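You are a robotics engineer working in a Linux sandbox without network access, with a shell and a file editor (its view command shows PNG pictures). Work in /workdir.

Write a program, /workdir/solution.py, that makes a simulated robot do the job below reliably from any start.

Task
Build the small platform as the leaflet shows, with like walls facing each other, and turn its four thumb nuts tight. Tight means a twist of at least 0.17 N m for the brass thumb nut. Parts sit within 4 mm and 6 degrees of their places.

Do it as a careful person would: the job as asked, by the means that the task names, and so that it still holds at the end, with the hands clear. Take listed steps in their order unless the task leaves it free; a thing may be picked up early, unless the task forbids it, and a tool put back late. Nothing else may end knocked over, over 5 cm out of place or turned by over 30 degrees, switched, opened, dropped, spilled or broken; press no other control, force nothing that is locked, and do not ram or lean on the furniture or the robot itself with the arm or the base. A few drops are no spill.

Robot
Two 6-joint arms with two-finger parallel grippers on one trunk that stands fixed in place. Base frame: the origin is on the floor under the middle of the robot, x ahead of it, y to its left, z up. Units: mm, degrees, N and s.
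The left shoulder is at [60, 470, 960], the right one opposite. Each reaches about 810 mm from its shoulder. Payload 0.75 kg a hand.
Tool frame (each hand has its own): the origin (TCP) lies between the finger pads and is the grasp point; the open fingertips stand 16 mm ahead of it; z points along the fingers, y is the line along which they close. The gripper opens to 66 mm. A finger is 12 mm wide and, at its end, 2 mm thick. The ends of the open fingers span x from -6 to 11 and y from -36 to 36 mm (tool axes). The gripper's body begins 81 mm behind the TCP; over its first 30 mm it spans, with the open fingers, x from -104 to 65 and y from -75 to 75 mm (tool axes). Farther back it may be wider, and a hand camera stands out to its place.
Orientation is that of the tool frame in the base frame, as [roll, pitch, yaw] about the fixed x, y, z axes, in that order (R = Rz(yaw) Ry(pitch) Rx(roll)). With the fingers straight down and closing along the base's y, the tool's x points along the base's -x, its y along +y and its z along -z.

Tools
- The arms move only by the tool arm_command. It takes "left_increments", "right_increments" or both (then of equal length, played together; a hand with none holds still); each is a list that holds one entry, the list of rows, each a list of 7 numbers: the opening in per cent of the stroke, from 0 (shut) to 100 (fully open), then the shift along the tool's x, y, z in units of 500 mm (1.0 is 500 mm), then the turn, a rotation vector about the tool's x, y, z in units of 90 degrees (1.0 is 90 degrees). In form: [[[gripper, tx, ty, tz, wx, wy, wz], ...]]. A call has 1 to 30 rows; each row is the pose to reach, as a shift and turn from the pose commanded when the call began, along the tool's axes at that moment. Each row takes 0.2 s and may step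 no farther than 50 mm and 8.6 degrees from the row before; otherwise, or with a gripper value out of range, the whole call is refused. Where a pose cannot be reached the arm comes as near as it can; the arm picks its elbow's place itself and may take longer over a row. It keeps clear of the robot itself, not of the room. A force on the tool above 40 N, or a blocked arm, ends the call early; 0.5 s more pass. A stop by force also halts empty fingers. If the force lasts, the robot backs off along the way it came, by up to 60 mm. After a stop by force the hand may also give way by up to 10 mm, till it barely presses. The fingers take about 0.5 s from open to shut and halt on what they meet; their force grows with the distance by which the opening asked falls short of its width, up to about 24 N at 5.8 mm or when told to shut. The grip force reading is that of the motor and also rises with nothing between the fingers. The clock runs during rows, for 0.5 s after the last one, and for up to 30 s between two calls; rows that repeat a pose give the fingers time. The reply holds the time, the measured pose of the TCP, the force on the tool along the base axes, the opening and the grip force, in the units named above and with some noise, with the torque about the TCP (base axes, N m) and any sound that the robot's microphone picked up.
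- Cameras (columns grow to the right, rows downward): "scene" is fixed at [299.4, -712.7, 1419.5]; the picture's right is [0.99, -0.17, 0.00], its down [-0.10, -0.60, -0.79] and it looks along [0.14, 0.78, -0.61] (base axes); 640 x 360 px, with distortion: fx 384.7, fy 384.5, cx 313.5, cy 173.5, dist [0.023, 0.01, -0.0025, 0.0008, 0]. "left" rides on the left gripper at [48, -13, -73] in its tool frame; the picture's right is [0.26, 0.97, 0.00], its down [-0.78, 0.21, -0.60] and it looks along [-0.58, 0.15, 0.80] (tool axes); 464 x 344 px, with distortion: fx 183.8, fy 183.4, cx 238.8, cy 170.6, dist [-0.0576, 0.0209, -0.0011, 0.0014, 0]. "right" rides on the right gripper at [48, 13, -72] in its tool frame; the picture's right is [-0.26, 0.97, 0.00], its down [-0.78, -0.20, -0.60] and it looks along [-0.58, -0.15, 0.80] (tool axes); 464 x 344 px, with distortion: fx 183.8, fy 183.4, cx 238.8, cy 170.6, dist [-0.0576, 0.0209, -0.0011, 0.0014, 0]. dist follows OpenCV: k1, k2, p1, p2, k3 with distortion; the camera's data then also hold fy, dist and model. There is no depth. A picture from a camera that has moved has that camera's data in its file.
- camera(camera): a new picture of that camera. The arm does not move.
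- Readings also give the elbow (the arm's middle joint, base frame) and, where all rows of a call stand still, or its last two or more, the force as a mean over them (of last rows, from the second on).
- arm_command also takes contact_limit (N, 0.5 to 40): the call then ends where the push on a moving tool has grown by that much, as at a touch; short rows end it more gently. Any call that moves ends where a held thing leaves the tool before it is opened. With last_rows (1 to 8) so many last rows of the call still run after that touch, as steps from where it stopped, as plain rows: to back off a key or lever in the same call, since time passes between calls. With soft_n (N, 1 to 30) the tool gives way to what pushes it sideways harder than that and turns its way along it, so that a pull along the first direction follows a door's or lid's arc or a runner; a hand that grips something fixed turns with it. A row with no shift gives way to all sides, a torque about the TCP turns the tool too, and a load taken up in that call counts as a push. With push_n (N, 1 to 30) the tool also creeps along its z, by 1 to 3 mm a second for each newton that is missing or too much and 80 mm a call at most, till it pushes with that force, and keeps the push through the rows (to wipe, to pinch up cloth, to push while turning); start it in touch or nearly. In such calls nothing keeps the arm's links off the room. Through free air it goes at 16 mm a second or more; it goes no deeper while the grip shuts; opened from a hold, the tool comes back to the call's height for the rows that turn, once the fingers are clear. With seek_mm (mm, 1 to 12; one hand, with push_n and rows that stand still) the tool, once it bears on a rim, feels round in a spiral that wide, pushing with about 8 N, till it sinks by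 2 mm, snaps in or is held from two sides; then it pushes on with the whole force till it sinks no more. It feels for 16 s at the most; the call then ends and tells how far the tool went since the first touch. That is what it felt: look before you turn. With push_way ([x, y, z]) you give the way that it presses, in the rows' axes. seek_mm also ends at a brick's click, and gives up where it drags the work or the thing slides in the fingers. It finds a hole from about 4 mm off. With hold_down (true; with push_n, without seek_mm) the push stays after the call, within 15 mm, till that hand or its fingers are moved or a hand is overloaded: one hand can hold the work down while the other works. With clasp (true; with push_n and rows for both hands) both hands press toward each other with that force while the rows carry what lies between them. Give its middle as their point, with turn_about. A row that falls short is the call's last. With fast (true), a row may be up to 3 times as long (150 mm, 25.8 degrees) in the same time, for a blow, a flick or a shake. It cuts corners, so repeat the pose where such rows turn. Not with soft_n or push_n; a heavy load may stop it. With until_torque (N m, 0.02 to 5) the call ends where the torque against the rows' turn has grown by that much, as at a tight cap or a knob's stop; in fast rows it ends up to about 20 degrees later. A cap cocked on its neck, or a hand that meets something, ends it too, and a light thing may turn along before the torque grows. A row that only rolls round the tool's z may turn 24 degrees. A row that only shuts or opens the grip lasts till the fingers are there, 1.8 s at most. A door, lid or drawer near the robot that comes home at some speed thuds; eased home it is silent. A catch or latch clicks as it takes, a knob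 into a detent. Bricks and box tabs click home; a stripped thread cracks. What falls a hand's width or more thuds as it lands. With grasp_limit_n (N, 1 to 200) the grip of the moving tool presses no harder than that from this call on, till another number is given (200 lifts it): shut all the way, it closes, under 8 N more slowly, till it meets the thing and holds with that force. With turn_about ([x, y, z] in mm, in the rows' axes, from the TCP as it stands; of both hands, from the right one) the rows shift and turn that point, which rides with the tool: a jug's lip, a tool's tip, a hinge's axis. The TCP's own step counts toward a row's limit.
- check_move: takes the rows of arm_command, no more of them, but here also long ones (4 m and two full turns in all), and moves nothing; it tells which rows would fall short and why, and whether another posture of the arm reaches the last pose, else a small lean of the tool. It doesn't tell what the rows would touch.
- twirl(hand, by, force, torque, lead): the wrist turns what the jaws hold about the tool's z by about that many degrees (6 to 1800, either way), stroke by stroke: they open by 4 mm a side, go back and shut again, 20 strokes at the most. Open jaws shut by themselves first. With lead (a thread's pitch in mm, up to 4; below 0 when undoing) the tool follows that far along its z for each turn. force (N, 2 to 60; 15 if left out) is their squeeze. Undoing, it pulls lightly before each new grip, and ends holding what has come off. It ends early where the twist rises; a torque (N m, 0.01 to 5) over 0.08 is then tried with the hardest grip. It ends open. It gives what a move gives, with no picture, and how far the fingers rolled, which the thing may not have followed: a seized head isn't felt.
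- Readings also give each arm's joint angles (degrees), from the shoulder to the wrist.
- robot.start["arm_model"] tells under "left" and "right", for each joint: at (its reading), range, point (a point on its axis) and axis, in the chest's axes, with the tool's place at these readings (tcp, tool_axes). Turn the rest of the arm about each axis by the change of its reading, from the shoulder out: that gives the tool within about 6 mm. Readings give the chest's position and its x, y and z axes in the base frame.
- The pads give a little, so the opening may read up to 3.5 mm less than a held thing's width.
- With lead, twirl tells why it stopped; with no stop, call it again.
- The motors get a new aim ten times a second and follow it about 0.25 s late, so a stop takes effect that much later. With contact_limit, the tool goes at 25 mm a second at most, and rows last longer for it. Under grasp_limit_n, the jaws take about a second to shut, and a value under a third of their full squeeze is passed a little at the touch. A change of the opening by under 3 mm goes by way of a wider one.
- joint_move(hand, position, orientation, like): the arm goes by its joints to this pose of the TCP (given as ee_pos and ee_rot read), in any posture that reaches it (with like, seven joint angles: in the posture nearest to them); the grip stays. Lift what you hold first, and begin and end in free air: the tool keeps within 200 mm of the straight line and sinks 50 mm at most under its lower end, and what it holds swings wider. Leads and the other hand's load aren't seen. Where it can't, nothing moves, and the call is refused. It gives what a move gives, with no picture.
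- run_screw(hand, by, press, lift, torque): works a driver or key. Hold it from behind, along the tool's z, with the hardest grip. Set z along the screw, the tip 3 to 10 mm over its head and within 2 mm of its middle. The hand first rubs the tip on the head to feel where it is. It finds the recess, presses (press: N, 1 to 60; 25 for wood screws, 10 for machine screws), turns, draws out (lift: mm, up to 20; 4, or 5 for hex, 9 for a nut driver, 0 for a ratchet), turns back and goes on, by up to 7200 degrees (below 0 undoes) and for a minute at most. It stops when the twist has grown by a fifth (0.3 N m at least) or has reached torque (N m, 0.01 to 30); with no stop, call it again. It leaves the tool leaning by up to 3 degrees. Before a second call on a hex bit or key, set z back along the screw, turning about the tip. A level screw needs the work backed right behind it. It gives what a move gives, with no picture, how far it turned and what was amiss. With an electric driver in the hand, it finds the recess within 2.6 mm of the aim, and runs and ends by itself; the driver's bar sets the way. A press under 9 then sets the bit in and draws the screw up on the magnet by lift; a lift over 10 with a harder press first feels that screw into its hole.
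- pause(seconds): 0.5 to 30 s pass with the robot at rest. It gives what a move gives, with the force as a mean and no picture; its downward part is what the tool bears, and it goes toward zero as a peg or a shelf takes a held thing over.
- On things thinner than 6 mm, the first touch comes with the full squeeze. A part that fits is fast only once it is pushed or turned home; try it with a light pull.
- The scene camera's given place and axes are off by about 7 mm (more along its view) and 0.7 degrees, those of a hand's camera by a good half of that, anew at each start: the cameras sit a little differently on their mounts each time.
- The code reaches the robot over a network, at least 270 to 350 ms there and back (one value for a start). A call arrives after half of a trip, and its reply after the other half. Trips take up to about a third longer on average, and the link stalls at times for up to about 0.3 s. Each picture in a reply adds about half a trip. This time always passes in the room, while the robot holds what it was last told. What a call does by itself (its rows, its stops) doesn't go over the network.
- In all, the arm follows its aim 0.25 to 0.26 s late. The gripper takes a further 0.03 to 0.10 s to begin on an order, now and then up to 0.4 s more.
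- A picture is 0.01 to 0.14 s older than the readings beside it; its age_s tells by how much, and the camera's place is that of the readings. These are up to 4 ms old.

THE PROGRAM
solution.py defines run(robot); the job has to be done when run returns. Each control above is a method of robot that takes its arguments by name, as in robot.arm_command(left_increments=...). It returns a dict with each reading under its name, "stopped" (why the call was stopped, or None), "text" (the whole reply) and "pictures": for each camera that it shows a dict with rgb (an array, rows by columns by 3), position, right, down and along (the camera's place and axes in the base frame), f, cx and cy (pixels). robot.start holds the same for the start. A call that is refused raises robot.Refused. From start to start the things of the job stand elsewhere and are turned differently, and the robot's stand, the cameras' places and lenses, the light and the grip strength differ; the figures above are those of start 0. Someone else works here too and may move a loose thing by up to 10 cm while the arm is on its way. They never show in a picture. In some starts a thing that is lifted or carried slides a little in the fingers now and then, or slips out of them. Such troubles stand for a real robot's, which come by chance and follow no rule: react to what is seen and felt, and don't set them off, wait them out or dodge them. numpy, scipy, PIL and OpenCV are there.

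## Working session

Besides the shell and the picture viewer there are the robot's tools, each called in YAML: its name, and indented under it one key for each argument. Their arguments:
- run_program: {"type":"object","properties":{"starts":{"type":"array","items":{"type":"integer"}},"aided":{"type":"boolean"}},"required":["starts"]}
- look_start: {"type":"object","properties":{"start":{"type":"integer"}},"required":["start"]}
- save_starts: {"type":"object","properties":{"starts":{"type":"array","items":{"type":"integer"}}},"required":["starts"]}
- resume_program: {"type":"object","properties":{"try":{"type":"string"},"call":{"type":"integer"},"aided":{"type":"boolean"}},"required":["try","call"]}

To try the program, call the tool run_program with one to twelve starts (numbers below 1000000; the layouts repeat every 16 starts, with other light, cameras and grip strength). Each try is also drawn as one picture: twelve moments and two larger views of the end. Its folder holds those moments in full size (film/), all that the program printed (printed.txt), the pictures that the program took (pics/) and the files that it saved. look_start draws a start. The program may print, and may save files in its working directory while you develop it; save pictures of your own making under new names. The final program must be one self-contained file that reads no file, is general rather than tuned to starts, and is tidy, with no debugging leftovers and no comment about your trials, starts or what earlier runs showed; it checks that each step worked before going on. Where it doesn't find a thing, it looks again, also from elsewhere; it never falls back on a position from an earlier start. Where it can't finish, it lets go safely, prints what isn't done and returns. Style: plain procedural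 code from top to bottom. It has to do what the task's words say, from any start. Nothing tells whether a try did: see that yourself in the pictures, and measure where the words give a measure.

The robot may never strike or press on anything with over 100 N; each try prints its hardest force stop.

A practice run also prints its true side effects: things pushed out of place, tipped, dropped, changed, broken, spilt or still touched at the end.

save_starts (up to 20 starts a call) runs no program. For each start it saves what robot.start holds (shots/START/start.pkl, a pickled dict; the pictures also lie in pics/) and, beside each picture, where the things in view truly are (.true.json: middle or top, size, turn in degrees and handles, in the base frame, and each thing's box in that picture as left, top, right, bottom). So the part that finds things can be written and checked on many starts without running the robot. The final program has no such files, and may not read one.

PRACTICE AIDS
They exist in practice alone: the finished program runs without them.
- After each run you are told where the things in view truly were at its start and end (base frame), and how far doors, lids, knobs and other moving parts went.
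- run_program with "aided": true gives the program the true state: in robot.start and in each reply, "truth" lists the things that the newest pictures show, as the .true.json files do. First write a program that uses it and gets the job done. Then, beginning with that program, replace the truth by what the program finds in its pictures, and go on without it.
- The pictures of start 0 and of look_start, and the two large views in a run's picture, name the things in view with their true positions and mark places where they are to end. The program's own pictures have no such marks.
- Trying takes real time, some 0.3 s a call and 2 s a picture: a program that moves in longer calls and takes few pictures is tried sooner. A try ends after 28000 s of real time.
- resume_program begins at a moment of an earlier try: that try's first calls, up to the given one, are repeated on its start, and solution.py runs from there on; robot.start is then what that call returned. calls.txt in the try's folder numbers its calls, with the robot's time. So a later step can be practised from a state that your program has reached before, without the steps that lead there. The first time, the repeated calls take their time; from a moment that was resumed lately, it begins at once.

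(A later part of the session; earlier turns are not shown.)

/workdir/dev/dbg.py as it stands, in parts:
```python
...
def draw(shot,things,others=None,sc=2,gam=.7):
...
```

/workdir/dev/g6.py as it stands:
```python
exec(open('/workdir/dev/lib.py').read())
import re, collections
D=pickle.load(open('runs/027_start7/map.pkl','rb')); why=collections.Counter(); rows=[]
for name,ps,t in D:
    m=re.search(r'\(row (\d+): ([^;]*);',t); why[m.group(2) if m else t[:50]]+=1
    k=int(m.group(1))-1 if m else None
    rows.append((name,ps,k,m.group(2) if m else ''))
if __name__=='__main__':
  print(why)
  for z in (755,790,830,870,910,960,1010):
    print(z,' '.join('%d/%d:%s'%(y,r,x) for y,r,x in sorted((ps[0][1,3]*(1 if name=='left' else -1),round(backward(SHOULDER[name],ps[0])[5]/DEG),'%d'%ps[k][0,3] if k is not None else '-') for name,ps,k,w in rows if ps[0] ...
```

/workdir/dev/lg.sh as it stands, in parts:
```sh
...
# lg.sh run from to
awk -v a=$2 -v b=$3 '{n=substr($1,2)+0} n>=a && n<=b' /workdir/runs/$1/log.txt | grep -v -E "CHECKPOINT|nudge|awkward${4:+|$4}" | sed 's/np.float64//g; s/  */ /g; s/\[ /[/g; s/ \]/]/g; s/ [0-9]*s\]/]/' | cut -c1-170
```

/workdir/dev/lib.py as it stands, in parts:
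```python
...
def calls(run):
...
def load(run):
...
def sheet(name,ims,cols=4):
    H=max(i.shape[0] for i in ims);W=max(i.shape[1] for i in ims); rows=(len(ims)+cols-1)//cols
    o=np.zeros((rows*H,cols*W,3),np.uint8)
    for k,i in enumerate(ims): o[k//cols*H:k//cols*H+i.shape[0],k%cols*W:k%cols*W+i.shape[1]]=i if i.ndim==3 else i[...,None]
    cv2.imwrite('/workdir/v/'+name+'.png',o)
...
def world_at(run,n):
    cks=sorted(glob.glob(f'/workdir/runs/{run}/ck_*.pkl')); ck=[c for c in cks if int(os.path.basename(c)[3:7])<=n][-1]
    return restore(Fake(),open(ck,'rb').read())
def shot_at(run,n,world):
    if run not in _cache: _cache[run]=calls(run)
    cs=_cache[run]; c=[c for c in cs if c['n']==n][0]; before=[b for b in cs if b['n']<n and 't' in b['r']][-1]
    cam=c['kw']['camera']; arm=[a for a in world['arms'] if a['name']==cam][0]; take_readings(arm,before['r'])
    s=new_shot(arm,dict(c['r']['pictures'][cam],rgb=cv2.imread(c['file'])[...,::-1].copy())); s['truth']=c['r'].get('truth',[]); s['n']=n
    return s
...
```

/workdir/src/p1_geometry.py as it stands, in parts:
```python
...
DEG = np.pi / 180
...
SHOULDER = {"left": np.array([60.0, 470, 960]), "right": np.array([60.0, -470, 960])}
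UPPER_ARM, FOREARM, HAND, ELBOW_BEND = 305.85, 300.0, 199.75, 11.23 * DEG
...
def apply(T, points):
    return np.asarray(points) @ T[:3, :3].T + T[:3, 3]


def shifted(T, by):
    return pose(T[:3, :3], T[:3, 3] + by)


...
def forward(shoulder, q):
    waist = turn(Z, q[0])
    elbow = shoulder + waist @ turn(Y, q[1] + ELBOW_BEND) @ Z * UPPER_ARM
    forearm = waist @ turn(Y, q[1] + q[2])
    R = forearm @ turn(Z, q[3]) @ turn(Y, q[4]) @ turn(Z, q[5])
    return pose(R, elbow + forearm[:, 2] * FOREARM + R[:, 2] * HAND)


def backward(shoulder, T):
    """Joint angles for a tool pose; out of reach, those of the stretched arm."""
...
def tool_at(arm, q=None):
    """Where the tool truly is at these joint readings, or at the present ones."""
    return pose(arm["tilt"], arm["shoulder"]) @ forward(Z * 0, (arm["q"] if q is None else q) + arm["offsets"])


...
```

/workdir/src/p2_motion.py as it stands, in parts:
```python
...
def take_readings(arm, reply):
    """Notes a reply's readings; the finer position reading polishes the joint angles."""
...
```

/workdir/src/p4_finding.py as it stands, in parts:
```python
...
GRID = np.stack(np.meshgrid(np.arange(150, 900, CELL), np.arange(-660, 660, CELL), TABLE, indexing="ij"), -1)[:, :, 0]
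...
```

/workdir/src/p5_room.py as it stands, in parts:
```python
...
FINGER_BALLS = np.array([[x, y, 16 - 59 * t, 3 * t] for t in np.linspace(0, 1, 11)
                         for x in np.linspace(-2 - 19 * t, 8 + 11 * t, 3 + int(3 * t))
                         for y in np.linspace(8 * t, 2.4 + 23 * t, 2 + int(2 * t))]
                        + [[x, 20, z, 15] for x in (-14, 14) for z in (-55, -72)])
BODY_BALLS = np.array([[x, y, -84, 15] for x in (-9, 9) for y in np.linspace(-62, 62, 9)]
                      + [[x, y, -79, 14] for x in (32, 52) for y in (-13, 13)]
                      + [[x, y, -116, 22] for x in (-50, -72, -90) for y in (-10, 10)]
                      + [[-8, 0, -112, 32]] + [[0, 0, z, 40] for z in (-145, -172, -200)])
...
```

```bash
cd /workdir; cat > dev/g7.py <<'E'
__name__='x'
exec(open('/workdir/dev/g6.py').read())
def balls_of(name,T,gap=66):
    finger = FINGER_BALLS + [0, gap / 2, 0, 0]
    balls = np.vstack([finger, finger * [1, -1, 1, 1], BODY_BALLS]); balls[:, :3] = apply(T, balls[:, :3]); return balls
far=lambda n,T:np.linalg.norm((T[:3,3]-SHOULDER[n])[:2])>190
B=[(n,shifted(ps[k],X*5)) for n,ps,k,w in rows if 'body' in w and k>0 and far(n,ps[k])]
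F=[(n,ps[-1]) for n,ps,k,w in rows if k is None and far(n,ps[-1])]
for gap in (66,40):
  bb=np.array([balls_of(*b,gap) for b in B]); ff=np.array([balls_of(*b,gap) for b in F])
  def dist(b,p): return np.min(np.hypot(np.maximum(b[...,0]-p[0],0),np.maximum(b[...,2]-p[1],0))-b[...,3],1)-p[2]
  r=least_squares(lambda p:np.r_[dist(bb,p),np.minimum(dist(ff,p),0)],[160,810,25],loss='soft_l1',f_scale=5,bounds=([0,0,10],[300,1000,200])); print(r.x,r.cost)
  d=dist(bb,r.x); print(np.percentile(d,[0,5,25,50,75,95,100]),np.sort(dist(ff,r.x))[:8])
  for k in np.argsort(-abs(d))[:5]:
    n,T=B[k]; print(round(d[k]),n,T[:3,3].round(),'wrist',apply(T,-Z*HAND).round(),(backward(SHOULDER[n],T)/DEG).round())
E
python3 dev/g7.py
```

```text
[165.64 828.01  10.  ] 592.8500318456912
[-15.26  -5.68  -2.9   -0.43   2.95   5.4   40.33] [ 1.74  6.66  7.53  8.24 10.01 10.74 10.88 12.54]
40 left [255. 415. 790.] wrist [255. 415. 990.] [-16.   2. 152.  -0.  27. 150.]
-15 right [225. -87. 755.] wrist [225. -87. 955.] [ 67.  34. 104.  -0.  42.  89.]
-8 left [255. 182. 755.] wrist [191. 160. 943.] [ -67.   26.  124.   37.   35. -132.]
-6 left [235. -10. 790.] wrist [169. -26. 978.] [ -78.   44.   77.   23.   61. -109.]
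-6 right [ 235. -381.  755.] wrist [ 235. -381.  955.] [ 27.  11. 153.  -0.  16.  -1.]
[171.4  830.82  10.  ] 823.6772272768351
[-20.76 -10.26  -3.19   0.46   2.29   7.31  37.08] [ 4.18  6.9   8.45  8.82  9.09  9.99 10.08 11.12]
37 left [255. 415. 790.] wrist [255. 415. 990.] [-16.   2. 152.  -0.  27. 150.]
-21 right [225. -87. 755.] wrist [225. -87. 955.] [ 67.  34. 104.  -0.  42.  89.]
-13 left [255. 182. 755.] wrist [191. 160. 943.] [ -67.   26.  124.   37.   35. -132.]
-12 right [ 235. -381.  755.] wrist [ 235. -381.  955.] [ 27.  11. 153.  -0.  16.  -1.]
-10 left [165. 195. 830.] wrist [306. 202. 971.] [-47.  25. 117. -34.  74.  43.]
```

```bash
cd /workdir; cat > dev/g8.py <<'E'
exec(open('/workdir/dev/lib.py').read())
def balls_of(T,gap):
    finger = FINGER_BALLS + [0, gap / 2, 0, 0]
    balls = np.vstack([finger, finger * [1, -1, 1, 1], BODY_BALLS]); balls[:, :3] = apply(T, balls[:, :3]); return balls
for run,k,n in(('025_start6',1,157),('025_start7',1,306),('025_start14',0,238)):
    w=world_at(run,n); arm=w['arms'][k]; take_readings(arm,[c for c in calls(run) if c['n']==n][0]['r'])
    for T in(tool_at(arm),forward(SHOULDER[arm['name']],arm['q'])):
        b=balls_of(T,arm['gap']); xs=np.arange(100,320); d=[np.min(np.hypot(np.maximum(b[:,0]-x,0),np.maximum(b[:,2]-828,0))-b[:,3]) for x in xs]
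        print(run,'front',xs[np.argmax(np.array(d)<10)],'least',round(min(d)),'near edge',np.interp(T[1,3],GRID[0,:,1],w['near edge']).round())
for r in sorted(glob.glob('runs/02[345]_*')):
    c=sorted(glob.glob(r+'/ck_*'))
    if c: w=pickle.load(open(c[0],'rb')); print(r[5:],w['near edge'][[50,165,280]].round(),[a['shoulder'].round()[0] for a in w['arms']],end=' | ')
for s in (0,6,7,14): st=pickle.load(open('shots/%d/start.pkl'%s,'rb')); print(s,st['chest position'],[k for k in st if not k.startswith(('left','right'))])
ims=[]
for run in('025_start6','025_start7','025_start14'):
    w=world_at(run,999); cs=[c for c in calls(run) if c['name']=='camera']
    ims+=[draw(shot_at(run,cs[i]['n'],w),[],[],1) for i in(1,2)]+[cv2.resize(cv2.imread(sorted(glob.glob(f'runs/{run}/pics/000_scene.png'))[0]),(612,344))]
sheet('t',ims,3)
E
python3 dev/g8.py | sed 's/np.float64//g'
```

```text
025_start6 front 155 least -3 near edge 270.0
025_start6 front 159 least -3 near edge 270.0
025_start7 front 170 least -3 near edge 178.0
025_start7 front 166 least -3 near edge 178.0
025_start14 front 112 least 0 near edge 226.0
025_start14 front 235 least 0 near edge 226.0
023_start18 [274. 274. 274.] [(60.0), (60.0)] | 023_start19 [232. 232. 232.] [(59.0), (61.0)] | 023_start21 [230. 230. 230.] [(59.0), (61.0)] | 023_start22 [270. 270. 270.] [(61.0), (59.0)] | 023_start23 [178. 178. 178.] [(58.0), (61.0)] | 023_start24 [270. 270. 270.] [(60.0), (60.0)] | 023_start25 [178. 178. 178.] [(59.0), (60.0)] | 023_start26 [226. 226. 226.] [(60.0), (61.0)] | 023_start27 [230. 230. 230.] [(60.0), (59.0)] | 023_start28 [270. 270. 270.] [(60.0), (60.0)] | 023_start30 [226. 226. 226.] [(59.0), (62.0)] | 023_start31 [270. 270. 270.] [(61.0), (60.0)] | 024_start0 [318. 318. 318.] [(61.0), (59.0)] | 024_start1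 [235. 238. 241.] [(61.0), (59.0)] | 024_start13 [276. 274. 272.] [(62.0), (58.0)] | 024_start2 [274. 274. 274.] [(61.0), (60.0)] | 024_start3 [222. 222. 222.] [(59.0), (62.0)] | 024_start4 [270. 270. 270.] [(60.0), (60.0)] | 024_start5 [230. 230. 230.] [(59.0), (61.0)] | 024_start9 [185. 182. 179.] [(60.0), (60.0)] | 025_start10 [230. 230. 230.] [(59.0), (61.0)] | 025_start14 [226. 226. 226.] [(59.0), (61.0)] | 025_start6 [270. 270. 270.] [(61.0), (59.0)] | 025_start7 [178. 178. 178.] [(58.0), (62.0)] | 0 [-0.1, -0.2, 960.2] ['stopped', 'text', 't', 'chest position', 'chest axes', 'pictures', 'arm_model']
6 [0.2, 0.1, 959.9] ['stopped', 'text', 't', 'chest position', 'chest axes', 'pictures', 'arm_model']
7 [0.1, 0.2, 959.8] ['stopped', 'text', 't', 'chest position', 'chest axes', 'pictures', 'arm_model']
14 [0.2, -0.1, 959.9] ['stopped', 'text', 't', 'chest position', 'chest axes', 'pictures', 'arm_model']
```

View /workdir/v/t.png

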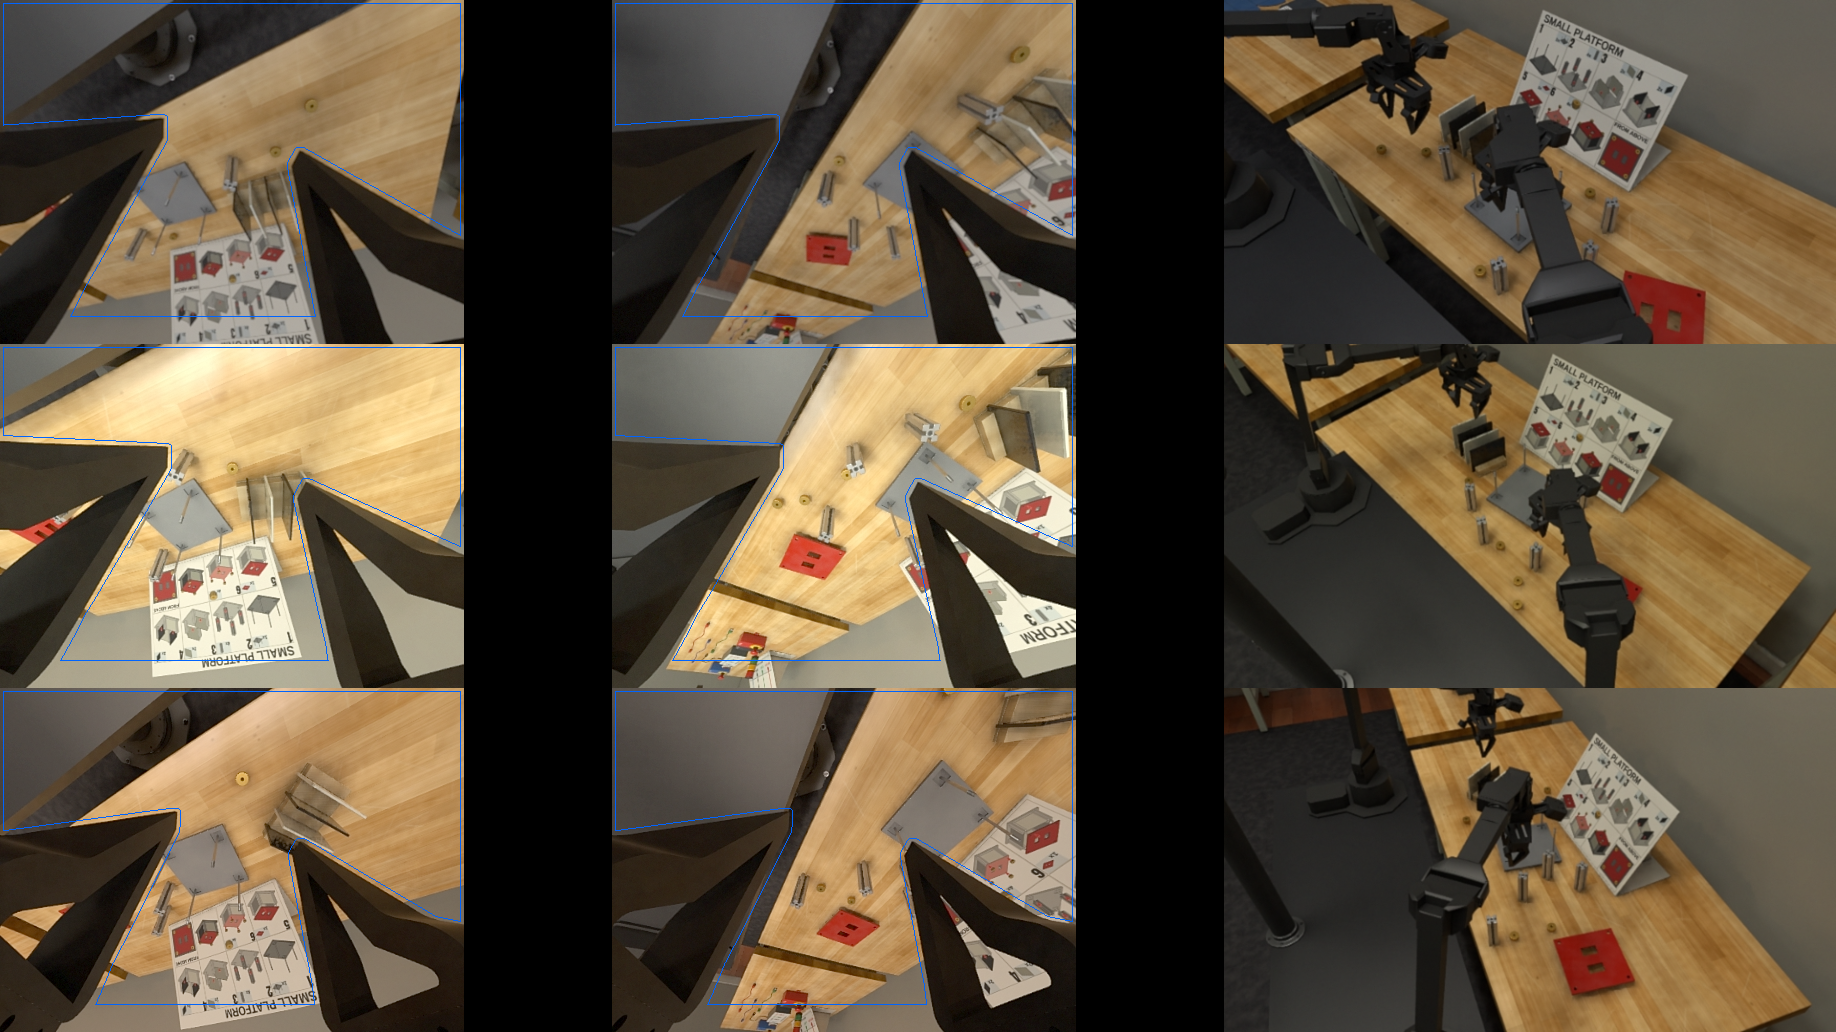

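```bash
cd /workdir && ls && wc -l src/*
```

```text
dev
pics
runs
shots
solution.py
src
src_ctx2
src_ctx5
start0
v
  173 src/p1_geometry.py
  144 src/p2_motion.py
  348 src/p3_vision.py
  181 src/p4_finding.py
  313 src/p5_room.py
  241 src/p6_handling.py
  129 src/p7_seating.py
  239 src/p8_plan.py
  228 src/p9_job.py
 1996 total
```

```bash
cd /workdir && cat src/p1* src/p2*
```

```text
"""Builds the small platform: posts, white walls, black walls, top plate, thumb nuts.

The hand cameras find every part by fitting a model of its edges, and the same fits calibrate the
arms. The loose base is drawn to where the hands can work on it. Units: mm, radians, N.
"""
from contextlib import suppress

import cv2
import numpy as np
from scipy.ndimage import median_filter, minimum_filter1d
from scipy.optimize import least_squares, linear_sum_assignment
from scipy.spatial.transform import Rotation
from scipy.stats import theilslopes

DEG = np.pi / 180
X, Y, Z = np.eye(3)

# ---------------------------------------------------------------- the kit

TABLE = 740.0
ROD_AT, ROD_TOP = 67.5, 129.0
BASE_TOP, POCKET_FLOOR = 14.0, 10.0
POST_TOP = POCKET_FLOOR + 100.0
PLATE_TOP = POST_TOP + 6.0
THREAD_TOP = PLATE_TOP + 6.0
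CORNERS = np.array([[1, 1, 0], [-1, 1, 0], [-1, -1, 0], [1, -1, 0]], float)
# Half length, half width and height. A thing's origin is the middle of its underside.
SIZE = {"base": (90, 90, BASE_TOP), "post": (12.5, 12.5, 100), "panel": (60, 2.5, 95), "plate": (80, 80, 6),
        "nut": (12, 12, 16), "rack": (50, 85, 30), "rest": (60, 60, 16), "rod": (3, 3, ROD_TOP),
        "platform": (86, 86, PLATE_TOP), "fingers": (0, 0, 0)}

# ---------------------------------------------------------------- the arms

SHOULDER = {"left": np.array([60.0, 470, 960]), "right": np.array([60.0, -470, 960])}
UPPER_ARM, FOREARM, HAND, ELBOW_BEND = 305.85, 300.0, 199.75, 11.23 * DEG
WRIST_REACH = 601.0
JOINT_LOW = np.array([-120, -60, 20, -100, 8, -166]) * DEG
JOINT_HIGH = np.array([120, 69.5, 165, 100, 118, 166]) * DEG
FINGERTIP, STROKE = 16.0, 66.2


class Trouble(Exception):
    """A step did not work out."""


# ---------------------------------------------------------------- poses

def turn(axis, angle):
    """Rotation matrix about a unit axis."""
    k = np.array([[0, -axis[2], axis[1]], [axis[2], 0, -axis[0]], [-axis[1], axis[0], 0]])
    return np.eye(3) + np.sin(angle) * k + (1 - np.cos(angle)) * k @ k


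def unit(v):
    return v / (np.linalg.norm(v, axis=-1, keepdims=True) + 1e-12)


def from_rotvec(v):
    return turn(unit(v), np.linalg.norm(v))


def to_rotvec(R):
    return Rotation.from_matrix(R[:3, :3]).as_rotvec()


def pose(R, p):
    T = np.eye(4)
    T[:3, :3], T[:3, 3] = R, p
    return T


def flat(x, y, yaw=0.0, z=TABLE):
    return pose(turn(Z, yaw), [x, y, z])


def inverse(T):
    return pose(T[:3, :3].T, -T[:3, 3] @ T[:3, :3])


def apply(T, points):
    return np.asarray(points) @ T[:3, :3].T + T[:3, 3]


def shifted(T, by):
    return pose(T[:3, :3], T[:3, 3] + by)


def twisted(T, twist, pivot=(0, 0, 0)):
    """T shifted by twist[:3] and turned by twist[3:] about a point given in its own frame."""
    R, point = from_rotvec(twist[3:]), apply(T, pivot)
    return pose(R, point + twist[:3] - R @ point) @ T


def yaw_of(T):
    return np.arctan2(T[1, 0], T[0, 0])


def lean_of(T):
    """Angle between a frame's z axis and the plumb line."""
    return np.arccos(min(1.0, abs(T[2, 2])))


def wrap(angle, period=2 * np.pi):
    return (angle + period / 2) % period - period / 2


# ---------------------------------------------------------------- kinematics

def forward(shoulder, q):
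    waist = turn(Z, q[0])
    elbow = shoulder + waist @ turn(Y, q[1] + ELBOW_BEND) @ Z * UPPER_ARM
    forearm = waist @ turn(Y, q[1] + q[2])
    R = forearm @ turn(Z, q[3]) @ turn(Y, q[4]) @ turn(Z, q[5])
    return pose(R, elbow + forearm[:, 2] * FOREARM + R[:, 2] * HAND)


def backward(shoulder, T):
    """Joint angles for a tool pose; out of reach, those of the stretched arm."""
    wrist = T[:3, 3] - T[:3, 2] * HAND - shoulder
    waist = np.arctan2(wrist[1], wrist[0])
    elbow = np.arccos(np.clip((wrist @ wrist - UPPER_ARM ** 2 - FOREARM ** 2) / (2 * UPPER_ARM * FOREARM), -1, 1))
    upper = (np.arctan2(np.hypot(wrist[0], wrist[1]), wrist[2])
             - np.arctan2(FOREARM * np.sin(elbow), UPPER_ARM + FOREARM * np.cos(elbow)))
    M = (turn(Z, waist) @ turn(Y, upper + elbow)).T @ T[:3, :3]
    return np.array([waist, upper - ELBOW_BEND, elbow + ELBOW_BEND, np.arctan2(M[1, 2], M[0, 2]),
                     np.arccos(np.clip(M[2, 2], -1, 1)), np.arctan2(M[2, 1], -M[2, 0])])


def tool_at(arm, q=None):
    """Where the tool truly is at these joint readings, or at the present ones."""
    return pose(arm["tilt"], arm["shoulder"]) @ forward(Z * 0, (arm["q"] if q is None else q) + arm["offsets"])


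def joints_for(arm, T):
    """The joint readings at which the tool truly is at T."""
    return backward(Z * 0, inverse(pose(arm["tilt"], arm["shoulder"])) @ T) - arm["offsets"]


def reachable(arm, T):
    q = joints_for(arm, T)
    return bool(np.all((q > JOINT_LOW) & (q < JOINT_HIGH)))


def stretch(arm, T):
    """How far the wrist is from the shoulder."""
    return np.linalg.norm(apply(T, -Z * HAND) - arm["shoulder"])


def pointing(heading, tilt=0.0, roll=0.0):
    """Tool axes with the fingers down, swung out by tilt towards heading; the camera is on the near side."""
    return turn(Z, heading) @ turn(Y, np.pi - tilt) @ turn(Z, roll)


def heading_to(arm, point):
    return np.arctan2(point[1] - arm["shoulder"][1], point[0] - arm["shoulder"][0])


def hand_on(arm, point, pad, roll=0.0):
    """The most upright tool pose that brings a point of the pads to a point in the room."""
    for tilt in range(60):
        R = pointing(heading_to(arm, point), tilt * DEG, roll)
        if stretch(arm, pose(R, point - R @ pad)) < WRIST_REACH:
            break
    return pose(R, point - R @ pad)


def around_shoulder(arm, inward, radius, z, tilt=0.0, roll=0.0):
    """A tool pose given by its bearing from the shoulder, counted towards the other arm."""
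    heading = inward * arm["side"]
    place = arm["shoulder"] * [1, 1, 0] + turn(Z, heading) @ X * radius + Z * z
    return pose(pointing(heading, tilt, roll), place)


# ---------------------------------------------------------------- moving a soft arm

# How far each joint's aim must lead before friction lets the joint follow.
FRICTION = np.array([0.25, 0.58, 0.4, 0.15, 0.15, 0.3]) * DEG
SHAKEN_FRICTION = FRICTION * [1, 0.6, 0.5, 1, 1, 1]
FIRM_TOUCH = 14.0


def new_arm(robot, name):
    side = 1 if name == "right" else -1
    axes = np.array([[-0.256 * side, 0.967, 0], [-0.7755, -0.2052 * side, -0.597], [-0.577, -0.1527 * side, 0.802]])
    arm = {"robot": robot, "name": name, "side": side, "shoulder": SHOULDER[name].copy(), "offsets": np.zeros(6),
           "mount": pose(Rotation.from_matrix(axes.T).as_matrix(), [48, 13 * side, -72]),
           "tilt": np.eye(3), "opening": STROKE, "held": None, "grip": None, "aim": None, "barred": []}
    order(arm, "pause", seconds=0.5)
    relax(arm)
    return arm


def order(arm, control, **arguments):
    """Calls one of the robot's controls and notes the readings; tells why the call was stopped, if it was."""
    try:
        reply = getattr(arm["robot"], control)(**arguments)
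    except arm["robot"].Refused as refusal:
        raise Trouble(f"the robot refused: {refusal}") from refusal
    take_readings(arm, reply)
    return reply["stopped"]


def take_readings(arm, reply):
    """Notes a reply's readings; the finer position reading polishes the joint angles."""
    name, side = arm["name"], arm["side"]
    q = np.delete(reply[name + "_joint angles"], 2) * [side, 1, 1, side, 1, side] * DEG
    place = forward(SHOULDER[name], q)[:3, 3]
    J = np.array([forward(SHOULDER[name], q + step)[:3, 3] - place for step in np.eye(6) * 0.01 * DEG]).T * 100
    arm["q"] = q + np.linalg.solve(J.T @ J + np.eye(6), J.T @ (reply[name + "_ee_pos"] - place)) * DEG
    arm["gap"] = reply[name + "_finger_gap"]
    arm["force"] = np.array(reply[name + "_wrist_force"])
    arm["torque"] = np.array(reply[name + "_ft_torque"])
    if arm["held"]:
        arm["held"]["T"] = tool_at(arm) @ arm["grip"]


def aim_for(arm, q):
    """The aim under which the joints, sagging but without friction, would rest at q."""
    fore = np.sin(q[1] + q[2])
    outward = forward(arm["shoulder"], q)[:3, 2] @ turn(Z, q[0])[:, 0]
    sag = np.array([0, 0.9 * np.sin(q[1] + ELBOW_BEND) + 0.65 * fore, 0.58 * fore + 0.35 * outward, 0, 0, 0]) * DEG
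    return q - sag


def relax(arm):
    """Aims the arm at where it is, which also makes its aim known again after a call that set its own."""
    arm["aim"] = aim_for(arm, arm["q"])
    T = forward(SHOULDER[arm["name"]], arm["aim"])
    like = np.insert(arm["aim"] * [arm["side"], 1, 1, arm["side"], 1, arm["side"]] / DEG, 2, 0)
    angles = Rotation.from_matrix(T[:3, :3]).as_euler("xyz", degrees=True)
    order(arm, "joint_move", hand=arm["name"], position=T[:3, 3].tolist(), orientation=angles.tolist(),
          like=like.tolist())


def send(arm, aims, gently=False):
    """Plays joint aims, one a row. A gentle move ends quietly at a firm touch."""
    shoulder, percent = SHOULDER[arm["name"]], float(np.clip(100 * arm["opening"] / STROKE, 0, 100))
    for first in range(0, len(aims), 30):
        chunk, back = aims[first:first + 30], inverse(forward(shoulder, arm["aim"]))
        steps = [back @ forward(shoulder, aim) for aim in chunk]
        rows = [[percent] + (step[:3, 3] / 500).tolist() + (to_rotvec(step) / (90 * DEG)).tolist() for step in steps]
        limit = {"contact_limit": FIRM_TOUCH} if gently else {}
        stop = order(arm, "arm_command", **{arm["name"] + "_increments": [rows]}, **limit)
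        arm["aim"] = chunk[-1]
        if stop:
            relax(arm)
            if gently:
                return
            raise Trouble(f"the {arm['name']} arm was stopped: {stop}")


def follow(arm, path, gently=False, friction=FRICTION):
    """Leads the joints along a path of readings, each aim ahead by the friction of the joints that move."""
    path, lead, aims = np.array([arm["q"]] + list(path)), np.zeros(6), []
    for before, q in zip(path, path[1:]):
        lead = np.clip(lead + (q - before) / (0.1 * DEG), -1, 1)
        aims.append(aim_for(arm, q) + friction * lead)
    send(arm, in_short_rows(arm, aims) + aims[-1:], gently)


def in_short_rows(arm, aims):
    """The aims, with more put in between wherever a step is longer than a row may be."""
    rows = [arm["aim"]]
    for aim in aims:
        last = rows[-1]
        step = inverse(forward(arm["shoulder"], last)) @ forward(arm["shoulder"], aim)
        count = 1 + int(max(np.linalg.norm(step[:3, 3]) / 47, np.linalg.norm(to_rotvec(step)) / (8.3 * DEG)))
        rows += list(np.linspace(last, aim, count + 1)[1:])
    return rows[1:]


def line(arm, start, end, pace):
    """Joint path for a straight tool path, pace mm a row."""
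    shift, rotvec = end[:3, 3] - start[:3, 3], to_rotvec(end[:3, :3] @ start[:3, :3].T)
    count = 1 + int(max(np.linalg.norm(shift) / pace, np.linalg.norm(rotvec) / (6 * DEG)))
    return [joints_for(arm, twisted(start, np.r_[shift, rotvec] * k / count)) for k in range(1, count + 1)]


def arc(arm, start, end):
    """Joint path straight between two postures, easing into its end."""
    probes = [tool_at(arm, q) for q in np.linspace(start, end, 9)]
    steps = [inverse(a) @ b for a, b in zip(probes, probes[1:])]
    count = 1 + int(8 * max(max(np.linalg.norm(s[:3, 3]) / 40, np.linalg.norm(to_rotvec(s)) / (7.5 * DEG))
                            for s in steps))
    return [start + (end - start) * k / count for k in list(range(1, count)) + [count - 0.3, count]]


def move(arm, T, pace=15.0):
    follow(arm, line(arm, tool_at(arm), T, pace))


def lower(arm, T):
    follow(arm, line(arm, tool_at(arm), T, 4), gently=True)


def circle_to(arm, T, point, radius, turns):
    """Goes slowly to T while waist and wrist swing a point that rides with the tool round in small circles."""
    start, end, swinging = arm["q"], joints_for(arm, T), np.eye(6)[[0, 4]] * DEG
    reach = [(apply(tool_at(arm, end + step), point) - apply(T, point))[:2] for step in swinging]
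    path = []
    for phase in np.linspace(0, 1, 7 * turns + 1)[1:]:
        swing = turn(Z, 2 * np.pi * turns * phase)[:2, 0] * radius * min(1, 2 * turns * min(phase, 1 - phase))
        path.append(start + (end - start) * phase + swing @ np.linalg.inv(reach) @ swinging)
    follow(arm, path, gently=True, friction=SHAKEN_FRICTION)


def roll_by(arm, angle):
    """Turns the last joint alone."""
    steps = np.linspace(0, angle, 2 + int(abs(angle) / (23 * DEG)))[1:]
    send(arm, [arm["aim"] + np.eye(6)[5] * step for step in steps])


def open_to(arm, gap):
    arm["opening"] = gap
    send(arm, [aim_for(arm, arm["q"])] * 2)
```

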